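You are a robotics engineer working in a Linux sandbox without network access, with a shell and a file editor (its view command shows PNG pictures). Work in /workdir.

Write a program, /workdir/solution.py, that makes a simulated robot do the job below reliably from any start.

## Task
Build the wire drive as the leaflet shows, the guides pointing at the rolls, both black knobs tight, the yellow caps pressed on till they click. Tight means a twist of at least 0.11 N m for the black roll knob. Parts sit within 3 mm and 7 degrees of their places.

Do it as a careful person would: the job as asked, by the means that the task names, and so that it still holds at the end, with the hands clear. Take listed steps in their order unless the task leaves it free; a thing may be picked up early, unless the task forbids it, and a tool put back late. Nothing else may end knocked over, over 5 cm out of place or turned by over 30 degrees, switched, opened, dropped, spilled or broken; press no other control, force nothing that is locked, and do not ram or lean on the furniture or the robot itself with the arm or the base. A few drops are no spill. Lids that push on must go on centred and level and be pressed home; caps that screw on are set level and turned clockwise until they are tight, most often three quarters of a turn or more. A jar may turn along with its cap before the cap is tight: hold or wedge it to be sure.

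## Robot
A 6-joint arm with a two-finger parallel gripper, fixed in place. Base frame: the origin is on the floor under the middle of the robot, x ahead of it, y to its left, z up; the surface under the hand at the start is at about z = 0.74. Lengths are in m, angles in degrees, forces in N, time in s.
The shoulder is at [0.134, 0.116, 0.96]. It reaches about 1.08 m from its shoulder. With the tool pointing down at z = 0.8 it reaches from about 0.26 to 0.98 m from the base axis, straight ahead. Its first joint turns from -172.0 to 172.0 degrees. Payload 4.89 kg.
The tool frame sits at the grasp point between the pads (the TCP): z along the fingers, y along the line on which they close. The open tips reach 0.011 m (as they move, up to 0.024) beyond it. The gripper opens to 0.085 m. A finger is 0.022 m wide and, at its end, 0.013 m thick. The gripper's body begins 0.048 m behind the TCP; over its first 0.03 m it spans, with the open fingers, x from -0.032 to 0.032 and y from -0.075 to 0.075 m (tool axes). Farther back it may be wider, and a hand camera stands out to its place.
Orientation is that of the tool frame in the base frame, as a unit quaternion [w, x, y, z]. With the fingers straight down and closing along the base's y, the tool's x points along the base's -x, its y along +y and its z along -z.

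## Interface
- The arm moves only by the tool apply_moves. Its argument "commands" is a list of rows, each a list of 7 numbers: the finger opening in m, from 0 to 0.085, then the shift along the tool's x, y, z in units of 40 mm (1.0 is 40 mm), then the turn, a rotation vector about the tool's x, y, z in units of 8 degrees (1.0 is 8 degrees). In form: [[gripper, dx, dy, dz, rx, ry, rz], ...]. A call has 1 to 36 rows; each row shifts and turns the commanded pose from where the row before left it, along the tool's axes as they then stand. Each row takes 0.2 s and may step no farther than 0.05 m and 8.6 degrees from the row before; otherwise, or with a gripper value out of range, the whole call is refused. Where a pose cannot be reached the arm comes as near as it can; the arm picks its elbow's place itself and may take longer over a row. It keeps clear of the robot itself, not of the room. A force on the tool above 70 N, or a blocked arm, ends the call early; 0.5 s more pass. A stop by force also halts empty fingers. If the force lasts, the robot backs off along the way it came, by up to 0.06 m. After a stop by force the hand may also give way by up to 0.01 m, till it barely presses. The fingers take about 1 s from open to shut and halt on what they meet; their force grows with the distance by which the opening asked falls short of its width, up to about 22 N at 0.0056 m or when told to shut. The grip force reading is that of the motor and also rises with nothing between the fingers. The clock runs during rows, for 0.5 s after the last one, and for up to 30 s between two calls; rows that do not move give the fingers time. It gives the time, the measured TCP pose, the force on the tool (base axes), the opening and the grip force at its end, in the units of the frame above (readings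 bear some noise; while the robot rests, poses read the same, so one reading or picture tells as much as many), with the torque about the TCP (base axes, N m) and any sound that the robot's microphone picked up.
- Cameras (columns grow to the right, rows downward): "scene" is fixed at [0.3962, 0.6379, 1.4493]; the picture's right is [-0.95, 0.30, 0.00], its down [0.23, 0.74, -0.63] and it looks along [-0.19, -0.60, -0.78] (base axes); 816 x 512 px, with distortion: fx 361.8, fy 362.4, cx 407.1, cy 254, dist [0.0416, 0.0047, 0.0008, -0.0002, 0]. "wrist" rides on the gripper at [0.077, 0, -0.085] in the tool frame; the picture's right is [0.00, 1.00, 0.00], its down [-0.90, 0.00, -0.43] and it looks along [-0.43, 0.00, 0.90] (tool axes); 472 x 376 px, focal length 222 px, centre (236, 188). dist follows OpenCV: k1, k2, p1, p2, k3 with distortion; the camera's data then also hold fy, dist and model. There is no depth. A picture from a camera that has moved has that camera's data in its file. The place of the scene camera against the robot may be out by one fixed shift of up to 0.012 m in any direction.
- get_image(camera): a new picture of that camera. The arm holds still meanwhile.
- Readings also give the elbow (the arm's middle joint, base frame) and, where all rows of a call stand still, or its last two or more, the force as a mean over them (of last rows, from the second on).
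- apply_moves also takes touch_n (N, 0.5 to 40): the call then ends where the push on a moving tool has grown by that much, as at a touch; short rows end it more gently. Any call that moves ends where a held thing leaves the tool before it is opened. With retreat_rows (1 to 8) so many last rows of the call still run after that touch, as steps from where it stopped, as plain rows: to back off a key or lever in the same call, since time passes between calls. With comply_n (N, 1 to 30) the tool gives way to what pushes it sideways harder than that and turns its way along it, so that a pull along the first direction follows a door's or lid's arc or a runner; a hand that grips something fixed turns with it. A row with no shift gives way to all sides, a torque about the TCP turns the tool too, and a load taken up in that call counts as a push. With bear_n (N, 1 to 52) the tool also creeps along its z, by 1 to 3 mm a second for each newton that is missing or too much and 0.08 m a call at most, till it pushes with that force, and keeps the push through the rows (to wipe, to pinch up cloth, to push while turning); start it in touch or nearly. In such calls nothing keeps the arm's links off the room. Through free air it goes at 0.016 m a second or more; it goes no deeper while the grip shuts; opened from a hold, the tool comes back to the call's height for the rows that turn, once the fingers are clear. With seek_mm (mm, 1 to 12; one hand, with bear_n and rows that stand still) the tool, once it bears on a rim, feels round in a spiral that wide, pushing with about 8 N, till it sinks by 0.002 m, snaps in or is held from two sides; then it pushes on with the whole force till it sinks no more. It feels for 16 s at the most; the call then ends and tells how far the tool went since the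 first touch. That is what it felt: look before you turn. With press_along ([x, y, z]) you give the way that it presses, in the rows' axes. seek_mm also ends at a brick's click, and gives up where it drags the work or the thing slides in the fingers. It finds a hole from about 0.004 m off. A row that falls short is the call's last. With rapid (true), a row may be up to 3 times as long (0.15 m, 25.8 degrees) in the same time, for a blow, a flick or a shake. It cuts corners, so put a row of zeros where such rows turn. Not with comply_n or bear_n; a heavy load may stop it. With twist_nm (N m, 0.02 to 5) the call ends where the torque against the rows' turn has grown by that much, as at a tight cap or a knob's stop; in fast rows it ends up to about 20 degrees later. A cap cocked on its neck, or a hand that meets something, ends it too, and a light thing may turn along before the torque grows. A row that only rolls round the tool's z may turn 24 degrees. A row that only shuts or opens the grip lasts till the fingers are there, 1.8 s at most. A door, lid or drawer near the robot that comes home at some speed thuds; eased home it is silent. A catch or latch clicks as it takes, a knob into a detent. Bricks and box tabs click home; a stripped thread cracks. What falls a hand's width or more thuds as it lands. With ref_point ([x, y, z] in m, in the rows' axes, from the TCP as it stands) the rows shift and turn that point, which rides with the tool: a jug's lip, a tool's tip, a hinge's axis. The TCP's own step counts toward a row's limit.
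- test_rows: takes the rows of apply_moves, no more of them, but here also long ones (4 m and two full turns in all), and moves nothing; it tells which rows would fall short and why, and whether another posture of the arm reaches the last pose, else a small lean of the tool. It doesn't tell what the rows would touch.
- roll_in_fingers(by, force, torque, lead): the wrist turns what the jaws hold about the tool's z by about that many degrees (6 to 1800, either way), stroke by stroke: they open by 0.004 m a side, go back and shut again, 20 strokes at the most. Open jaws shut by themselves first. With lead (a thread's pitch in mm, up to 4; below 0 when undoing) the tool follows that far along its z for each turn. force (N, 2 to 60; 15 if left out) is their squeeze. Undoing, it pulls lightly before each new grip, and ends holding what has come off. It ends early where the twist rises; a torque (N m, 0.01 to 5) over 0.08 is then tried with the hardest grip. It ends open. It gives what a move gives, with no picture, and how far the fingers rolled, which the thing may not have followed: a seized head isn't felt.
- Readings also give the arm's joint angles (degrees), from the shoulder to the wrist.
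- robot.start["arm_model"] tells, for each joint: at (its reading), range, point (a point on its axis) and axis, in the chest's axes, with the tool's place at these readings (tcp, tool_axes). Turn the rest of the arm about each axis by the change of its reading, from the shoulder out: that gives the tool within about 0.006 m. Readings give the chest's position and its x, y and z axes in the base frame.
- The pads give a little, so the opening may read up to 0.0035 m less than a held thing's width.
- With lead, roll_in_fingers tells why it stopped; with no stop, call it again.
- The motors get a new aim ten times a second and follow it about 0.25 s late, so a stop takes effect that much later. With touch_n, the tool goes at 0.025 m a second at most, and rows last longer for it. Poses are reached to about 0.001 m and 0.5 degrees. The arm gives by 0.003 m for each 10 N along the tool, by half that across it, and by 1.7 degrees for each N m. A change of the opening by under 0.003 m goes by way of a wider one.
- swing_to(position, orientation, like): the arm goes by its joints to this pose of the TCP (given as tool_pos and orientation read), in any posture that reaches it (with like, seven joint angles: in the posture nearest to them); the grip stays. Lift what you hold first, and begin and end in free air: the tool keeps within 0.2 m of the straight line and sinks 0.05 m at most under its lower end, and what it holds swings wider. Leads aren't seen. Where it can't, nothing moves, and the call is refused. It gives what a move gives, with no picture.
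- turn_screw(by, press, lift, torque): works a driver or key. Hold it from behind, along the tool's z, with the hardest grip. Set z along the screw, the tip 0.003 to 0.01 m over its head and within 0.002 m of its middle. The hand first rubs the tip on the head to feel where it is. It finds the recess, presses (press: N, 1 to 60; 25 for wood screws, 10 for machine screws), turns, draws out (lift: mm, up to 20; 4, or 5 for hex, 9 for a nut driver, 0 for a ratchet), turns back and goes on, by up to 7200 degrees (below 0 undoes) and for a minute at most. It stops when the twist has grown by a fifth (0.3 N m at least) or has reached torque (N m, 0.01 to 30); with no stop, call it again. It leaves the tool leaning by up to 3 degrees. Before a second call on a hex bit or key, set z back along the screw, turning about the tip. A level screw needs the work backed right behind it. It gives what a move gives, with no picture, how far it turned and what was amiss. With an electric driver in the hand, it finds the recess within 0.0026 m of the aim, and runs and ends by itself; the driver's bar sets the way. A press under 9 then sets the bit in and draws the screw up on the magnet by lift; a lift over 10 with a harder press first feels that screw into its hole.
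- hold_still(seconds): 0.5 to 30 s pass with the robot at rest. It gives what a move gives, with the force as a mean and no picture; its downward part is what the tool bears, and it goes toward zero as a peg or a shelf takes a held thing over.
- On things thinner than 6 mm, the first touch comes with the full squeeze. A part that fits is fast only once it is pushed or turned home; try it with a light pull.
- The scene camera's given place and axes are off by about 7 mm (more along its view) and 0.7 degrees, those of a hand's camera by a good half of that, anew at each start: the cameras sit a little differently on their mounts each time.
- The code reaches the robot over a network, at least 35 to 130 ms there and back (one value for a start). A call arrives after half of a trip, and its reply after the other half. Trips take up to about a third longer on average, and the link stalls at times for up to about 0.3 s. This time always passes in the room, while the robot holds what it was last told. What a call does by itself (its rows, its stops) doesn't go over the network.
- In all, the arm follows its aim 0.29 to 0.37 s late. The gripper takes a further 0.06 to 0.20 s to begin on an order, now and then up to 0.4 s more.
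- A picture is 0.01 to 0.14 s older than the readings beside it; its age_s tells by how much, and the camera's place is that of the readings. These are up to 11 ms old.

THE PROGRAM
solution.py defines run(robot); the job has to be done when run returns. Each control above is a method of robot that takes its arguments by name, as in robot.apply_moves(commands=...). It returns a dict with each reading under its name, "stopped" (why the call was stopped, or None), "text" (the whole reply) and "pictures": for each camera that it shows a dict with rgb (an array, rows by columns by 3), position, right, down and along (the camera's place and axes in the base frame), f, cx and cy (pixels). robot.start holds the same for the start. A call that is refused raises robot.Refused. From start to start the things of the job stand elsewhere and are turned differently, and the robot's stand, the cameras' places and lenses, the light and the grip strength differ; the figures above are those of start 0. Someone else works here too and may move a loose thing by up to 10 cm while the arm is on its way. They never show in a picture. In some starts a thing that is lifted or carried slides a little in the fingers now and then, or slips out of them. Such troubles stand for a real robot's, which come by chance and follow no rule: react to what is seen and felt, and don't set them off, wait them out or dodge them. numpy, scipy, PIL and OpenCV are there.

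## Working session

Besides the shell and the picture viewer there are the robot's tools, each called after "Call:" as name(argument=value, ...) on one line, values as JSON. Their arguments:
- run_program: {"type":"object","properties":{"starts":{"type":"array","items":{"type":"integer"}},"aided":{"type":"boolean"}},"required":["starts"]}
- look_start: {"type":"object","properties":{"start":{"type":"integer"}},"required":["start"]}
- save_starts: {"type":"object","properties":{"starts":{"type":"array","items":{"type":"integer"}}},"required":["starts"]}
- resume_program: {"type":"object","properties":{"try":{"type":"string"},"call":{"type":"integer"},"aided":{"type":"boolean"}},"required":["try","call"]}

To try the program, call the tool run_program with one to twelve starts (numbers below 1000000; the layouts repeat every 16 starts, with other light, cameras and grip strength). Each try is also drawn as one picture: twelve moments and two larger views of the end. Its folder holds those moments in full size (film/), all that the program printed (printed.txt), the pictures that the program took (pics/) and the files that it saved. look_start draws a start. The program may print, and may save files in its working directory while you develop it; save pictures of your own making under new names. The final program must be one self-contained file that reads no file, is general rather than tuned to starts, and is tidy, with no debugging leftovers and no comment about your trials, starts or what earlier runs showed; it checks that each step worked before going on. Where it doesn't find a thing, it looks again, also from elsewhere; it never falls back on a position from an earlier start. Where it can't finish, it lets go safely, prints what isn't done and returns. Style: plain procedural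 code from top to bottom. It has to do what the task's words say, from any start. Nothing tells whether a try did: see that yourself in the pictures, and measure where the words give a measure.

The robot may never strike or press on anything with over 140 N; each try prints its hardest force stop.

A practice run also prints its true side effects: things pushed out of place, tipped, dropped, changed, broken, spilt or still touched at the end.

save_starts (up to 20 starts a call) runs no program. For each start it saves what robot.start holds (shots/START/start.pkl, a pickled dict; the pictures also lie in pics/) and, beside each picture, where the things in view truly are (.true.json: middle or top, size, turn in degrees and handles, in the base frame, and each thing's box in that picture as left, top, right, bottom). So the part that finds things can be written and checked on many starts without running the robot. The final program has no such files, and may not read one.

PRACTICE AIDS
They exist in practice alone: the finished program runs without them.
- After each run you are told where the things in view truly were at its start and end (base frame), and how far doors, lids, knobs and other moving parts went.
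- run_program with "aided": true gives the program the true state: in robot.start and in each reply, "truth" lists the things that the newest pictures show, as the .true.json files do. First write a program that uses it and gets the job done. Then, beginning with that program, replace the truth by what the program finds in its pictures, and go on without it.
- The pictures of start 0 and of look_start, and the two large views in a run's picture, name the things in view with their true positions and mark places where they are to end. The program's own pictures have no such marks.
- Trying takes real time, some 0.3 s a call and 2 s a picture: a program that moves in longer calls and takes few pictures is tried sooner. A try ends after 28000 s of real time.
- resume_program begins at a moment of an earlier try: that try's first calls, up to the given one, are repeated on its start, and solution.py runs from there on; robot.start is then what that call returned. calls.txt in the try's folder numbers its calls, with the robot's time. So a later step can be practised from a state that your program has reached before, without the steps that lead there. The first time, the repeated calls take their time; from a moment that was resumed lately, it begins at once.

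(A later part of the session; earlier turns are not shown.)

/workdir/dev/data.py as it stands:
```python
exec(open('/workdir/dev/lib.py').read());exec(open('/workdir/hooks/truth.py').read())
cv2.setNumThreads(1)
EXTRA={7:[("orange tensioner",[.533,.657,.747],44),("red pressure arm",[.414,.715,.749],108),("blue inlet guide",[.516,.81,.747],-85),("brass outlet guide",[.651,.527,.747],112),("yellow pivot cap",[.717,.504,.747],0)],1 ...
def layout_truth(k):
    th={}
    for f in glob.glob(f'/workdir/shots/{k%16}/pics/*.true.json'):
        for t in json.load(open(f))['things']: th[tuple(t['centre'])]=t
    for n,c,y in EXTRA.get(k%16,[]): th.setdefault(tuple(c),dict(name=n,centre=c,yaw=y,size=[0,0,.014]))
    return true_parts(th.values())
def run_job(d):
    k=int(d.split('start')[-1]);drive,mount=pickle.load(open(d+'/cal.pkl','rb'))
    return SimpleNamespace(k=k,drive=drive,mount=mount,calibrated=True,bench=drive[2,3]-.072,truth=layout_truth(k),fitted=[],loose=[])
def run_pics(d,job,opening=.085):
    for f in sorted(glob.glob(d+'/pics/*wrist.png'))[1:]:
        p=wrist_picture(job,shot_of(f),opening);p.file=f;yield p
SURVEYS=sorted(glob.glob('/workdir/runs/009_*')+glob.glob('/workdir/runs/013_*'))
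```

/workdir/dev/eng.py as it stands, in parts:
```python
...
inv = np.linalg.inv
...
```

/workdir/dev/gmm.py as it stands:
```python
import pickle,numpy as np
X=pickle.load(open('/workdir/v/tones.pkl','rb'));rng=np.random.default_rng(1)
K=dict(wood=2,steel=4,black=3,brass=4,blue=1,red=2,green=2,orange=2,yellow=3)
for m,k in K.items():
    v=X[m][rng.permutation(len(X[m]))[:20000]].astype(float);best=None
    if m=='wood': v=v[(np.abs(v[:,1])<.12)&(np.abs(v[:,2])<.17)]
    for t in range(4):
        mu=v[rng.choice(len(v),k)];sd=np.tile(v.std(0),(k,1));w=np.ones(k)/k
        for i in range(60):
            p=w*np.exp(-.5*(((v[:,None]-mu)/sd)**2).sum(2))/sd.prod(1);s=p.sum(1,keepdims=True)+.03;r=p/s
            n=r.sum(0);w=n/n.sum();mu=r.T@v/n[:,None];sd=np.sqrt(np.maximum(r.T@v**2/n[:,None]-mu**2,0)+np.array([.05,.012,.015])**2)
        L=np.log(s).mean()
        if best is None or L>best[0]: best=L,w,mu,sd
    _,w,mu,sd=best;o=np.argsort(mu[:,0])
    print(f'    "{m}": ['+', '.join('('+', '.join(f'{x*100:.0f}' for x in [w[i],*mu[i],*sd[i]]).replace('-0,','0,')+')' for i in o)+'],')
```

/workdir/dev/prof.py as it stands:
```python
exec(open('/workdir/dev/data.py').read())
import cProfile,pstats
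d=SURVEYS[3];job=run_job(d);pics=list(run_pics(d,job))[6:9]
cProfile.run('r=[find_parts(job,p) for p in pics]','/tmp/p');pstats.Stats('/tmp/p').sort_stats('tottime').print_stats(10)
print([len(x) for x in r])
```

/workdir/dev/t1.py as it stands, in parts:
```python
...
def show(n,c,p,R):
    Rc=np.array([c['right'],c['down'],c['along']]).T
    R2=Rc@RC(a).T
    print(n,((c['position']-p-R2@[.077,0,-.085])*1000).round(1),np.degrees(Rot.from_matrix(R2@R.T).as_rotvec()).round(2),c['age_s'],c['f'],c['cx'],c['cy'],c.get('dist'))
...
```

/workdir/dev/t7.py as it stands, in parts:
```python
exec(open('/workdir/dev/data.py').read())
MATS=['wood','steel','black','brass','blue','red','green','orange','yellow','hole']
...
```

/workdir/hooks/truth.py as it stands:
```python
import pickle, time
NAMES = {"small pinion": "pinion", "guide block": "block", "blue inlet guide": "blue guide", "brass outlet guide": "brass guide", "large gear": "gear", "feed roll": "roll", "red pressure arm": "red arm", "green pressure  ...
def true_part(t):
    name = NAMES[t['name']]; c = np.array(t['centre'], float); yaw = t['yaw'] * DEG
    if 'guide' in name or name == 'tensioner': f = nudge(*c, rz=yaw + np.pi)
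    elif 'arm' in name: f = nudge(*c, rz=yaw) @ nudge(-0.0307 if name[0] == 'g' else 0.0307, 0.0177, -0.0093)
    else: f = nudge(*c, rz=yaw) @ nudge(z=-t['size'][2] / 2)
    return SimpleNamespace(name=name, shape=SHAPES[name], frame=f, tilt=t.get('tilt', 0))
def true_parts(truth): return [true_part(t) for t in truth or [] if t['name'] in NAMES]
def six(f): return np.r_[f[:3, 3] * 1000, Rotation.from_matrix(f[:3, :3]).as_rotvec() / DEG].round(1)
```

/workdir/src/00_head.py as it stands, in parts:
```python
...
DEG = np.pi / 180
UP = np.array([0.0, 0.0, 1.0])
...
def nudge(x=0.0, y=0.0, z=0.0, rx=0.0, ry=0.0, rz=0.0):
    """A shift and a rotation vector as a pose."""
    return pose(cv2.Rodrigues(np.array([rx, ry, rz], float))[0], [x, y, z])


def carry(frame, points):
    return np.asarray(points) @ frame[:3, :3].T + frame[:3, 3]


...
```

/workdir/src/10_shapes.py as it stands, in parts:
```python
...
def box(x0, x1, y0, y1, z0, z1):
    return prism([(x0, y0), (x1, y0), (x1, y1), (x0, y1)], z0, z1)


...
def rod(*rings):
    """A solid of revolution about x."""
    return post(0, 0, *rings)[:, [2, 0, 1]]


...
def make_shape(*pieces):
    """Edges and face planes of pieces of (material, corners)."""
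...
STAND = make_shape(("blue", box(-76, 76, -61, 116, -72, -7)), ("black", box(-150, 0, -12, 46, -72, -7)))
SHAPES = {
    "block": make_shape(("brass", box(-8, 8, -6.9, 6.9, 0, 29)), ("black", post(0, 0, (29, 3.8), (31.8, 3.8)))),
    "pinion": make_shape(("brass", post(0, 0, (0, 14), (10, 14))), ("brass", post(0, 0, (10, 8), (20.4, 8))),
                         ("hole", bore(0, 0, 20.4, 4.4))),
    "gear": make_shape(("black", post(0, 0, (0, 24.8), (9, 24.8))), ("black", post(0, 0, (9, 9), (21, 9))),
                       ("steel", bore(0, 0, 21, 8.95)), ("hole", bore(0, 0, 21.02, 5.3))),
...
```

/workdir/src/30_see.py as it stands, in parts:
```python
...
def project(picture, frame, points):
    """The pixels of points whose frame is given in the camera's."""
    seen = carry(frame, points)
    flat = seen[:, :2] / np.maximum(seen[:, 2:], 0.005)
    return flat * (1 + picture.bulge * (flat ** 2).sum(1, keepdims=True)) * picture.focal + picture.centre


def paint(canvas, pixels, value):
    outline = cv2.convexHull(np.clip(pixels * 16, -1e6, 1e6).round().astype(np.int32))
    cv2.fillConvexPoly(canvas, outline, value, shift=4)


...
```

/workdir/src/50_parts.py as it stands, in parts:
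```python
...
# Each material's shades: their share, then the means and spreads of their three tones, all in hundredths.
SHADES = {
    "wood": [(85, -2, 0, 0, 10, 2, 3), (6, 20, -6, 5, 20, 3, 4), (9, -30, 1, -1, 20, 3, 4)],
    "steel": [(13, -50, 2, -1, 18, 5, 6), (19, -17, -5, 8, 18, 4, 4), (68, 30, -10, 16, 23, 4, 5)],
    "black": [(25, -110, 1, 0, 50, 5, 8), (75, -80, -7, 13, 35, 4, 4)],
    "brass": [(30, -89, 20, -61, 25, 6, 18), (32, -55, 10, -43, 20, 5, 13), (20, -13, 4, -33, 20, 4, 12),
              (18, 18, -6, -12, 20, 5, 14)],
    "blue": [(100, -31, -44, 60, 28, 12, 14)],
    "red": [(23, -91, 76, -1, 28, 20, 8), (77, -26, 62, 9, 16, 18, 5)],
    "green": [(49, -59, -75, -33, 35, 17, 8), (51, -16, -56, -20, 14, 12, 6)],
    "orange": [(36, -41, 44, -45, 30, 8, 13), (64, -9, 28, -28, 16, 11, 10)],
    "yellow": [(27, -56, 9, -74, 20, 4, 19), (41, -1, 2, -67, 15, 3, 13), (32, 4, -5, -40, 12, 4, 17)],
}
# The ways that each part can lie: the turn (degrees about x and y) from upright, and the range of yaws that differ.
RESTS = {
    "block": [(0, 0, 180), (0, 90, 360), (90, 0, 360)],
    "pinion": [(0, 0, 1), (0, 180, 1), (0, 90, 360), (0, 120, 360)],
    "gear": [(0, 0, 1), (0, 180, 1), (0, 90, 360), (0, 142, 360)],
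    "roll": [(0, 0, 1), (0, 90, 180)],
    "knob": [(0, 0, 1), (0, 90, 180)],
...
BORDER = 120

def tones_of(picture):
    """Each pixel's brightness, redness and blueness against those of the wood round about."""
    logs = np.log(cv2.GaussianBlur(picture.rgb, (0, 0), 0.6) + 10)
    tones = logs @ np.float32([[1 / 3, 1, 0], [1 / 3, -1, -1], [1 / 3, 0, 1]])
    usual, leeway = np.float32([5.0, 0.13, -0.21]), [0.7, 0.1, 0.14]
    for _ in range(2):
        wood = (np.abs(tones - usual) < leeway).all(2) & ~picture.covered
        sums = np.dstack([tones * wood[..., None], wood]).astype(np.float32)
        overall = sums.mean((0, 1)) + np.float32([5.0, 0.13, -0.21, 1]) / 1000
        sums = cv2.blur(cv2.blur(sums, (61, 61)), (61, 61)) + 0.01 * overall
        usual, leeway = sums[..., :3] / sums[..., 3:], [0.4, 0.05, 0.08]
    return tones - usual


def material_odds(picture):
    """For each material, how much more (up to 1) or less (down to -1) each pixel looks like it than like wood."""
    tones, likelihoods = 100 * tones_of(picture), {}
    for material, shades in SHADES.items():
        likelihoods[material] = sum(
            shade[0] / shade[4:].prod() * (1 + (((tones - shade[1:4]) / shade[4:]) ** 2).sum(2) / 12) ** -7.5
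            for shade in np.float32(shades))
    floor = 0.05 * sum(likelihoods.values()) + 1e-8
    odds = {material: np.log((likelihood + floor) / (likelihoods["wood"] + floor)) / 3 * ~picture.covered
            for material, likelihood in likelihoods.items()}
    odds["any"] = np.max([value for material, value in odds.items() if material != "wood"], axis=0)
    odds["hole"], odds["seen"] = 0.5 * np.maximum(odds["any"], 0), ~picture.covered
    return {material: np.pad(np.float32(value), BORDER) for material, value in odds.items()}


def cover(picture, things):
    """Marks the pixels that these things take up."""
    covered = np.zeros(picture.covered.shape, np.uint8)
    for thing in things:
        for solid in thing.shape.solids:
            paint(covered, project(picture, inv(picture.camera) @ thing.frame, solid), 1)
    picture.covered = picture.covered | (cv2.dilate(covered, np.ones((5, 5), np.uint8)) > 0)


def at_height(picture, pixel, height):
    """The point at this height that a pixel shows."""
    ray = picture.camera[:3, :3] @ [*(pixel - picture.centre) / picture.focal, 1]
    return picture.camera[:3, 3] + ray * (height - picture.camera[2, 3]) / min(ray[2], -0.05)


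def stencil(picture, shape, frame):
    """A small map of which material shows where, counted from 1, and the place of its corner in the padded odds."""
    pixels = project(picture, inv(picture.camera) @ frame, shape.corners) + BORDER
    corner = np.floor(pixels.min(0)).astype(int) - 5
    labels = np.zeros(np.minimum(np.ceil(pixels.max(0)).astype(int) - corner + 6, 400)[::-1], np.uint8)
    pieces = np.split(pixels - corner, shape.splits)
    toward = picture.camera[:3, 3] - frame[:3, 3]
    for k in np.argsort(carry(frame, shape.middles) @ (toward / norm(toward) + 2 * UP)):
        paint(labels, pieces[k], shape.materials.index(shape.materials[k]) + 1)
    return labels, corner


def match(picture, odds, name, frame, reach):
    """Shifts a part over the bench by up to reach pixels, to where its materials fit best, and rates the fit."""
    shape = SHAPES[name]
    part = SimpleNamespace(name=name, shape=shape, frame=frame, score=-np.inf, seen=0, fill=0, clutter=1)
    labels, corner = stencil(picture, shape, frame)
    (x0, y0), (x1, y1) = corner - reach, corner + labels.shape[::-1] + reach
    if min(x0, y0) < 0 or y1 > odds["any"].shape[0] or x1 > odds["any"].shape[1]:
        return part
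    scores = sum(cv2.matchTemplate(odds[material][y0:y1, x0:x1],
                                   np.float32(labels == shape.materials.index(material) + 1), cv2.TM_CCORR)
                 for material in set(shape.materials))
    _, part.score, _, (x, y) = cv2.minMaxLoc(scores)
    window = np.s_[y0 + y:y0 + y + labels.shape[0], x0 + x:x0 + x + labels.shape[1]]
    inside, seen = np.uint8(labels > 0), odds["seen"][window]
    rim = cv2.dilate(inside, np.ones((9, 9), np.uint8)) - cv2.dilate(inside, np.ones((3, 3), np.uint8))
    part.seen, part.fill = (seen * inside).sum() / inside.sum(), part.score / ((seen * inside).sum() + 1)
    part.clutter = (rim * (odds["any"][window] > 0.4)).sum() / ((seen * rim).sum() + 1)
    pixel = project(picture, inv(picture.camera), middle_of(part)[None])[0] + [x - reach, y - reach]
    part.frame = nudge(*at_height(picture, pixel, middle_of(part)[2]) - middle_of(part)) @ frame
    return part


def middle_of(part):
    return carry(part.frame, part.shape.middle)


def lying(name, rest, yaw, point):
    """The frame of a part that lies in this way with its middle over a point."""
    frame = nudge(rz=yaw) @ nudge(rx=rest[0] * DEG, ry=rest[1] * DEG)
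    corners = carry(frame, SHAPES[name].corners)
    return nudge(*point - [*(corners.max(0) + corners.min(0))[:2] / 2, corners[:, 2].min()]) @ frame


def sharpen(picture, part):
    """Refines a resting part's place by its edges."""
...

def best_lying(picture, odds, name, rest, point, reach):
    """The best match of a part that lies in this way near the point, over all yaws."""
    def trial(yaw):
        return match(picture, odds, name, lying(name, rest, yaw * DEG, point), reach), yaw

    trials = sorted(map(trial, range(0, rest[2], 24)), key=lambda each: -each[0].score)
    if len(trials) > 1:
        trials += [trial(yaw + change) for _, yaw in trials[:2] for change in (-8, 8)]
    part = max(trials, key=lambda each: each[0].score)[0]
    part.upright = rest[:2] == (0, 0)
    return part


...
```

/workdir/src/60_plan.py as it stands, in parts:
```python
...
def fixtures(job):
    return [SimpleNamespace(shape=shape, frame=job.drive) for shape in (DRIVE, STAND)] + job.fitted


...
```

View /workdir/v/a.png

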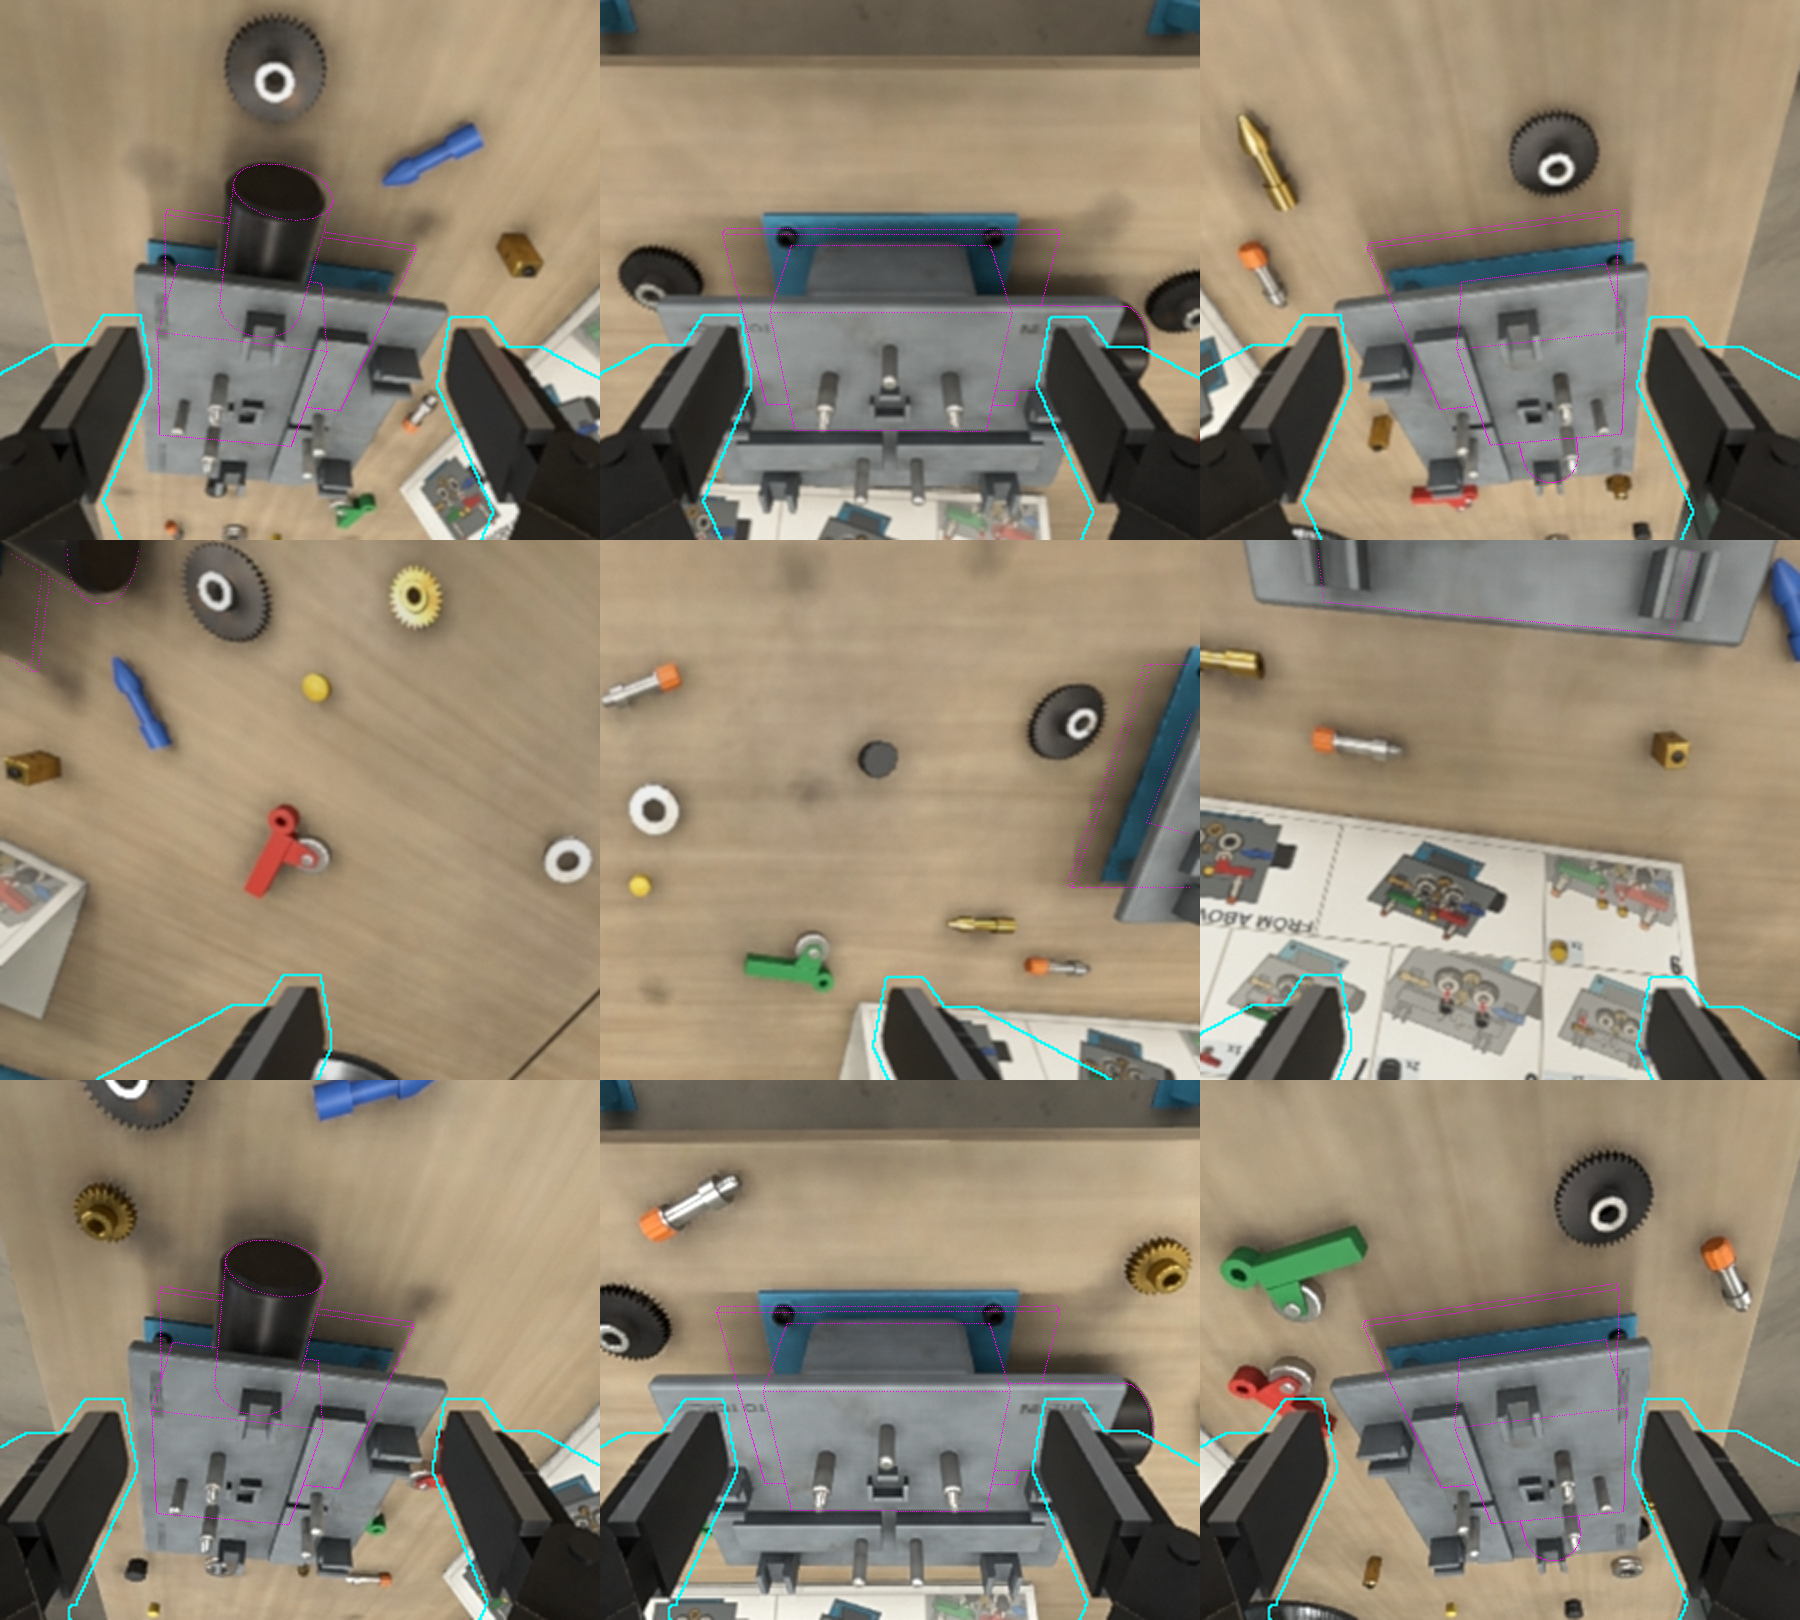

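```bash
cd /workdir; python3 - <<'EOF'
s=open('src/10_shapes.py').read()
a=s.index("STAND =");b=s.index("SHAPES = {")
s=s[:a]+'''STAND = make_shape(("blue", box(-76, 76, -61, 114, -72, -62)), ("steel", box(-54, 54, -42, 100, -62, -7)),
                   ("black", rod((-149, 26.5), (-54, 26.5)) + [0, 18, -38]))
'''+s[b:]
open('src/10_shapes.py','w').write(s)
s=open('src/50_parts.py').read()
a=s.index("def tones_of(");b=s.index("def material_odds(")
s=s[:a]+'''def tones_of(picture):
    """Each pixel's brightness, redness and blueness against those of the wood round about.
    A channel that is burnt out is given the value that it would have on wood."""
    to_tones = np.float32([[1 / 3, 1, 0], [1 / 3, -1, -1], [1 / 3, 0, 1]])
    rgb = cv2.GaussianBlur(picture.rgb, (0, 0), 0.6)
    logs, burnt = np.log(rgb + 10), rgb > 247
    tones = logs @ to_tones
    wood = (np.abs(tones - [5.0, 0.14, -0.21]) < [0.7, 0.1, 0.14]).all(2) & ~picture.covered & ~burnt.any(2)
    usual = np.median(np.vstack([tones[wood][::7], [5.0, 0.14, -0.21]]), axis=0).astype(np.float32)
    tint = np.float32([usual[1], 0, usual[2]])
    tones = np.where(burnt, (logs - tint).max(2, keepdims=True) + tint, logs) @ to_tones
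    for leeway in ([0.7, 0.07, 0.1], [0.4, 0.05, 0.07]):
        wood = (np.abs(tones - usual) < leeway).all(2) & ~picture.covered
        sums = np.dstack([tones * wood[..., None], wood]).astype(np.float32)
        overall = sums.mean((0, 1)) + np.float32([5.0, 0.14, -0.21, 1]) / 1000
        sums = cv2.blur(cv2.blur(sums, (61, 61)), (61, 61)) + 0.01 * overall
        usual = sums[..., :3] / sums[..., 3:]
    return tones - usual


'''+s[b:]
open('src/50_parts.py','w').write(s)
EOF
sed -i "s/^EXTRA={/EXTRA={8:[('blue inlet guide',[.775,-.428,.747],-55)],/" dev/data.py; python3 - <<'EOF'
s=open('/workdir/dev/data.py').read().replace("EXTRA={8:[('blue inlet guide',[.775,-.428,.747],-55)],","EXTRA={")
open('/workdir/dev/data.py','w').write(s)
EOF
export OMP_NUM_THREADS=1; python3 dev/t7.py >/dev/null; sed -i 's/wood=2,steel=4,black=3,brass=4/wood=3,steel=4,black=2,brass=4/' dev/gmm.py; python3 dev/gmm.py
```

```text
    "wood": [(2, -90, -2, 2, 70, 7, 10), (2, -30, 1, 0, 12, 2, 2), (96, -2, 0, 0, 8, 1, 2)],
    "steel": [(17, -21, -5, 8, 15, 3, 3), (9, 2, 2, 7, 66, 16, 11), (27, 5, 1, 0, 52, 2, 3), (47, 24, -9, 14, 21, 2, 3)],
    "black": [(24, -114, 0, 2, 42, 4, 6), (76, -78, -8, 14, 30, 3, 4)],
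    "brass": [(28, -91, 20, -62, 20, 4, 15), (31, -58, 11, -43, 16, 3, 11), (21, -17, 4, -35, 20, 3, 9), (20, 16, -4, -13, 20, 4, 11)],
    "blue": [(100, -32, -47, 64, 22, 9, 9)],
    "red": [(23, -94, 76, -2, 21, 15, 5), (77, -28, 67, 9, 12, 14, 3)],
    "green": [(49, -60, -76, -33, 34, 14, 5), (51, -18, -62, -21, 9, 7, 4)],
    "orange": [(32, -44, 45, -47, 30, 6, 11), (68, -12, 29, -29, 16, 11, 10)],
    "yellow": [(28, -55, 8, -76, 20, 3, 18), (39, 0, -1, -43, 16, 3, 16), (33, 1, 3, -69, 12, 2, 11)],
```

```bash
cd /workdir; python3 - <<'EOF'
s=open('src/50_parts.py').read()
a=s.index("SHADES = {");b=s.index("# The ways that each")
s=s[:a]+'''SHADES = {
    "wood": [(88, -2, 0, 0, 10, 2, 3), (3, 15, -4, 3, 15, 3, 4), (9, -30, 1, -1, 20, 3, 4)],
    "steel": [(10, -50, 2, -1, 18, 5, 6), (20, -21, -5, 8, 18, 4, 4), (50, 24, -9, 14, 22, 4, 5), (20, 50, 0, 1, 20, 3, 4)],
    "black": [(24, -114, 0, 2, 45, 5, 8), (76, -78, -8, 14, 32, 4, 5)],
    "brass": [(28, -91, 20, -62, 25, 6, 18), (31, -58, 11, -43, 20, 5, 13), (21, -17, 4, -35, 22, 4, 12),
              (20, 16, -4, -15, 22, 5, 13)],
    "blue": [(100, -32, -45, 60, 28, 12, 14)],
    "red": [(23, -94, 76, -2, 28, 20, 8), (77, -28, 62, 9, 16, 18, 5)],
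    "green": [(49, -60, -76, -33, 35, 17, 8), (51, -18, -56, -20, 14, 12, 6)],
    "orange": [(32, -44, 45, -47, 30, 8, 13), (68, -12, 29, -29, 17, 11, 11)],
    "yellow": [(28, -55, 8, -76, 22, 4, 19), (39, 0, -1, -43, 16, 4, 17), (33, 1, 3, -69, 14, 3, 13)],
}
'''+s[b:]
a=s.index("def material_odds(");b=s.index("def cover(")
s=s[:a]+'''def edge_field(image, faint):
    """Each pixel's edge as a complex number: the strength (0 to 1) at twice the angle of its normal."""
    slope = (cv2.Sobel(image, cv2.CV_32F, 1, 0) + 1j * cv2.Sobel(image, cv2.CV_32F, 0, 1)).reshape(*image.shape[:2], -1)
    return (slope ** 2).sum(2) / ((np.abs(slope) ** 2).sum(2) + faint ** 2)


def evidence_in(picture):
    """Padded maps of how much more (up to 1) or less (down to -1) each pixel looks like a material than like wood,
    of the edges, and of what is seen."""
    tones, likelihoods = 100 * tones_of(picture), {}
    for material, shades in SHADES.items():
        likelihoods[material] = sum(
            shade[0] / shade[4:].prod() * (1 + (tones - shade[1:4]) ** 2 @ shade[4:] ** -2 / 12) ** -7.5
            for shade in np.float32(shades))
    floor = 0.05 * sum(likelihoods.values()) + 1e-8
    wood = likelihoods.pop("wood") + floor
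    maps = {material: np.log((likelihood + floor) / wood) / 3 for material, likelihood in likelihoods.items()}
    maps["any"] = np.max(list(maps.values()), axis=0)
    maps["steel"] = np.maximum(maps["steel"], -0.35)  # it mirrors the wood
    edges = edge_field(cv2.GaussianBlur(picture.rgb, (0, 0), 0.6), 90)
    maps.update(across=edges.real, aslant=edges.imag, seen=1)
    return {key: np.pad(np.float32(value * ~picture.covered), BORDER) for key, value in maps.items()}


'''+s[b:]
a=s.index("def at_height(");b=s.index("def stencil(")
s=s[:a]+'''def at_height(picture, pixels, height):
    """The points at this height that pixels show."""
    flat = (pixels - picture.centre) / picture.focal
    rays = flat @ picture.camera[:3, :2].T + picture.camera[:3, 2]
    return picture.camera[:3, 3] + rays * (height - picture.camera[2, 3]) / np.minimum(rays[..., 2:], -0.05)


def disc(radius):
    return cv2.getStructuringElement(cv2.MORPH_ELLIPSE, (2 * radius + 1, 2 * radius + 1))


'''+s[b:]
s=s.replace("in the padded odds","in the padded maps")
a=s.index("def match(");b=s.index("def middle_of(")
s=s[:a]+'''def match(picture, evidence, name, frame, reach):
    """Shifts a part over the bench by up to reach pixels, to where its colours and edges fit best, and rates it."""
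    shape = SHAPES[name]
    part = SimpleNamespace(name=name, shape=shape, frame=frame, score=-np.inf, seen=0, fill=0, clutter=1)
    labels, corner = stencil(picture, shape, frame)
    (x0, y0), (x1, y1) = corner - reach, corner + labels.shape[::-1] + reach
    if min(x0, y0) < 0 or y1 > evidence["seen"].shape[0] or x1 > evidence["seen"].shape[1]:
        return part
    middle = carry(inv(picture.camera), middle_of(part))
    edges = edge_field(labels, 0.1) * 0.0018 * picture.focal / middle[2]
    wanted = {material: labels == shape.materials.index(material) + 1 for material in shape.materials if material != "hole"}
    wanted.update(across=edges.real, aslant=edges.imag)
    scores = cv2.matchTemplate(np.dstack([evidence[key][y0:y1, x0:x1] for key in wanted]),
                               np.dstack(list(wanted.values())).astype(np.float32), cv2.TM_CCORR)
    _, part.score, _, (x, y) = cv2.minMaxLoc(scores)
    window = np.s_[y0 + y:y0 + y + labels.shape[0], x0 + x:x0 + x + labels.shape[1]]
    inside, seen = np.uint8(labels > 0), evidence["seen"][window]
    rim = cv2.dilate(inside, disc(5)) - cv2.dilate(inside, disc(2))
    part.seen = (seen * inside).sum() / inside.sum()
    part.fill = part.score / ((seen * (inside + np.abs(edges))).sum() + 1)
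    part.clutter = (rim * (evidence["any"][window] > 0.4)).sum() / ((seen * rim).sum() + 1)
    pixel = project(picture, np.eye(4), middle[None])[0] + [x - reach, y - reach]
    part.frame = nudge(*at_height(picture, pixel, middle_of(part)[2]) - middle_of(part)) @ frame
    return part


'''+s[b:]
a=s.index("def best_lying(")
s=s[:a]+'''def best_lying(picture, evidence, name, rest, point, reach):
    """The best match of a part that lies in this way near the point, over all yaws."""
    def trial(yaw):
        return match(picture, evidence, name, lying(name, rest, yaw * DEG, point), reach), yaw

    trials = sorted(map(trial, range(0, rest[2], 20)), key=lambda each: -each[0].score)
    if len(trials) > 1:
        trials += [trial(yaw + change) for _, yaw in trials[:2] for change in (-7, 7)]
    part = max(trials, key=lambda each: each[0].score)[0]
    part.upright = rest[:2] == (0, 0)
    return part


def identify(picture, evidence, blob, bench):
    """The part that best explains a blob of pixels: upright if that fits well, or else lying in any way."""
    rows, columns = np.nonzero(blob)
    middle = at_height(picture, np.array([columns.min() + columns.max(), rows.min() + rows.max()]) / 2, bench + 0.009)
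    scale = picture.focal / carry(inv(picture.camera), middle)[2]
    within = {key: value[rows + BORDER, columns + BORDER] for key, value in evidence.items()}
    found = []
    for upright in (True, False):
        for name, rests in RESTS.items():
            size, likeness = np.ptp(SHAPES[name].corners, axis=0) * scale, within[SHAPES[name].materials[0]]
            share = ((likeness > 0.4) & (likeness > within["any"] - 0.25)).sum() / size[:2].prod()
            if (0.06 < share or name == "roll") and 0.25 < len(rows) / size[:2].prod() < 9:
                reach = int(np.clip((max(np.ptp(rows), np.ptp(columns)) - 0.9 * size.max()) / 2, 0.005 * scale, 40)) + 2
                found += [best_lying(picture, evidence, name, rest, middle * [1, 1, 0] + bench * UP, reach)
                          for rest in (rests[:1] if upright else rests[1:])]
        best = max(found, key=lambda part: part.score * (1 if part.upright else 0.92), default=None)
        if best is None or best.fill > 0.7 and best.clutter < 0.05 or not 0.6 < best.seen:
            break
    return best


def find_parts(job, picture, near=None, radius=np.inf):
    """The parts that the picture shows on the bench, or on so much of it."""
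    cover(picture, fixtures(job))
    evidence, inner = evidence_in(picture), np.s_[BORDER:-BORDER, BORDER:-BORDER]
    foreign = (evidence["any"] > 0.4) | (np.hypot(evidence["across"], evidence["aslant"]) > 0.5)
    foreign = cv2.morphologyEx(np.uint8(foreign), cv2.MORPH_CLOSE, disc(3))[inner]
    pixels = np.moveaxis(np.indices(foreign.shape)[::-1], 0, -1)
    points = at_height(picture, pixels, job.bench + 0.009)
    grain = carry(inv(picture.camera), points)[..., 2] / picture.focal
    u, v, _ = np.moveaxis(carry(inv(job.drive), points), -1, 0)
    thickness = cv2.distanceTransform(foreign, cv2.DIST_L2, 3) * grain
    foreign[cv2.distanceTransform(np.uint8(thickness < 0.036), cv2.DIST_L2, 3) * grain < 0.042] = 0
    untried = (np.abs(u) < 0.68) & (-0.22 < v) & (v < 0.38) & (grain < 0.0023)
    if near is not None:
        untried &= norm(points - near, axis=2) < radius
    parts = []
    while (seeds := thickness * foreign * untried).max() > 0.0052:
        seed = np.unravel_index(seeds.argmax(), seeds.shape)
        span = norm(points - points[seed], axis=2)
        blobs = cv2.connectedComponents(foreign * (span < 0.075))[1]
        part = identify(picture, evidence, blobs == blobs[seed], job.bench)
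        if part and part.fill > 0.2 and part.clutter < 0.35:
            sharpen(picture, part)
            part.grain = grain[seed]
            parts.append(part)
            taken = np.zeros_like(foreign)
            for solid in part.shape.solids:
                paint(taken, project(picture, inv(picture.camera) @ part.frame, solid), 1)
            foreign[cv2.dilate(taken, disc(4)) > 0] = 0
            untried &= span > 0.008
        else:
            untried &= (span > 0.04) | (blobs != blobs[seed])
    return parts


'''
open('src/50_parts.py','w').write(s)
EOF
OMP_NUM_THREADS=1 timeout 300 python3 dev/prof.py | tail -20 | cut -c1-150
```

```text
         713650 function calls in 11.803 seconds

   Ordered by: internal time
   List reduced from 204 to 10 due to restriction <10>

   ncalls  tottime  percall  cumtime  percall filename:lineno(function)
     2196    4.480    0.002    4.480    0.002 {matchTemplate}
     2196    0.978    0.000    8.860    0.004 /workdir/src/50_parts.py:108(match)
    39015    0.829    0.000    0.829    0.000 {method 'reduce' of 'numpy.ufunc' objects}
    18436    0.344    0.000    0.366    0.000 /workdir/src/00_head.py:34(carry)
        3    0.287    0.096   11.797    3.932 /workdir/src/50_parts.py:191(find_parts)
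     2196    0.268    0.000    1.471    0.001 /workdir/src/50_parts.py:96(stencil)
     5205    0.262    0.000    0.464    0.000 /workdir/src/30_see.py:11(project)
       96    0.242    0.003    0.244    0.003 /workdir/src/50_parts.py:63(<genexpr>)
     2199    0.234    0.000    0.470    0.000 /workdir/src/50_parts.py:52(edge_field)


[5, 8, 9]
```

```bash
cd /workdir && wc -l src/*.py hooks/*.py dev/*.py && cat dev/build.sh
```

```text
   63 src/00_head.py
  116 src/10_shapes.py
  118 src/20_arm.py
  165 src/30_see.py
   93 src/40_drive.py
  225 src/50_parts.py
   98 src/60_plan.py
   15 hooks/h1.py
   87 hooks/h2.py
  101 hooks/h3.py
   11 hooks/h4.py
   10 hooks/truth.py
   54 dev/ba0.py
   34 dev/base.py
   16 dev/data.py
   81 dev/eng.py
   29 dev/fitdrive.py
   19 dev/fitdrive2.py
   17 dev/fitdrive3.py
   39 dev/fitparts.py
   39 dev/fitparts2.py
   19 dev/geo.py
   15 dev/gmm.py
    8 dev/lay.py
    7 dev/leaf.py
   13 dev/lib.py
   11 dev/ov.py
    5 dev/prof.py
   63 dev/shape.py
   14 dev/t1.py
    9 dev/t10.py
    1 dev/t2.py
    7 dev/t3.py
   14 dev/t4.py
   15 dev/t5.py
   16 dev/t6.py
   34 dev/t7.py
   15 dev/t8.py
   18 dev/t9.py
 1714 total
#!/bin/bash
# usage: dev/build.sh [hook files...]   (no hook = the real program)
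cd /workdir
cat src/*.py "$@" > solution.py
python3 -m py_compile solution.py && wc -l solution.py
```

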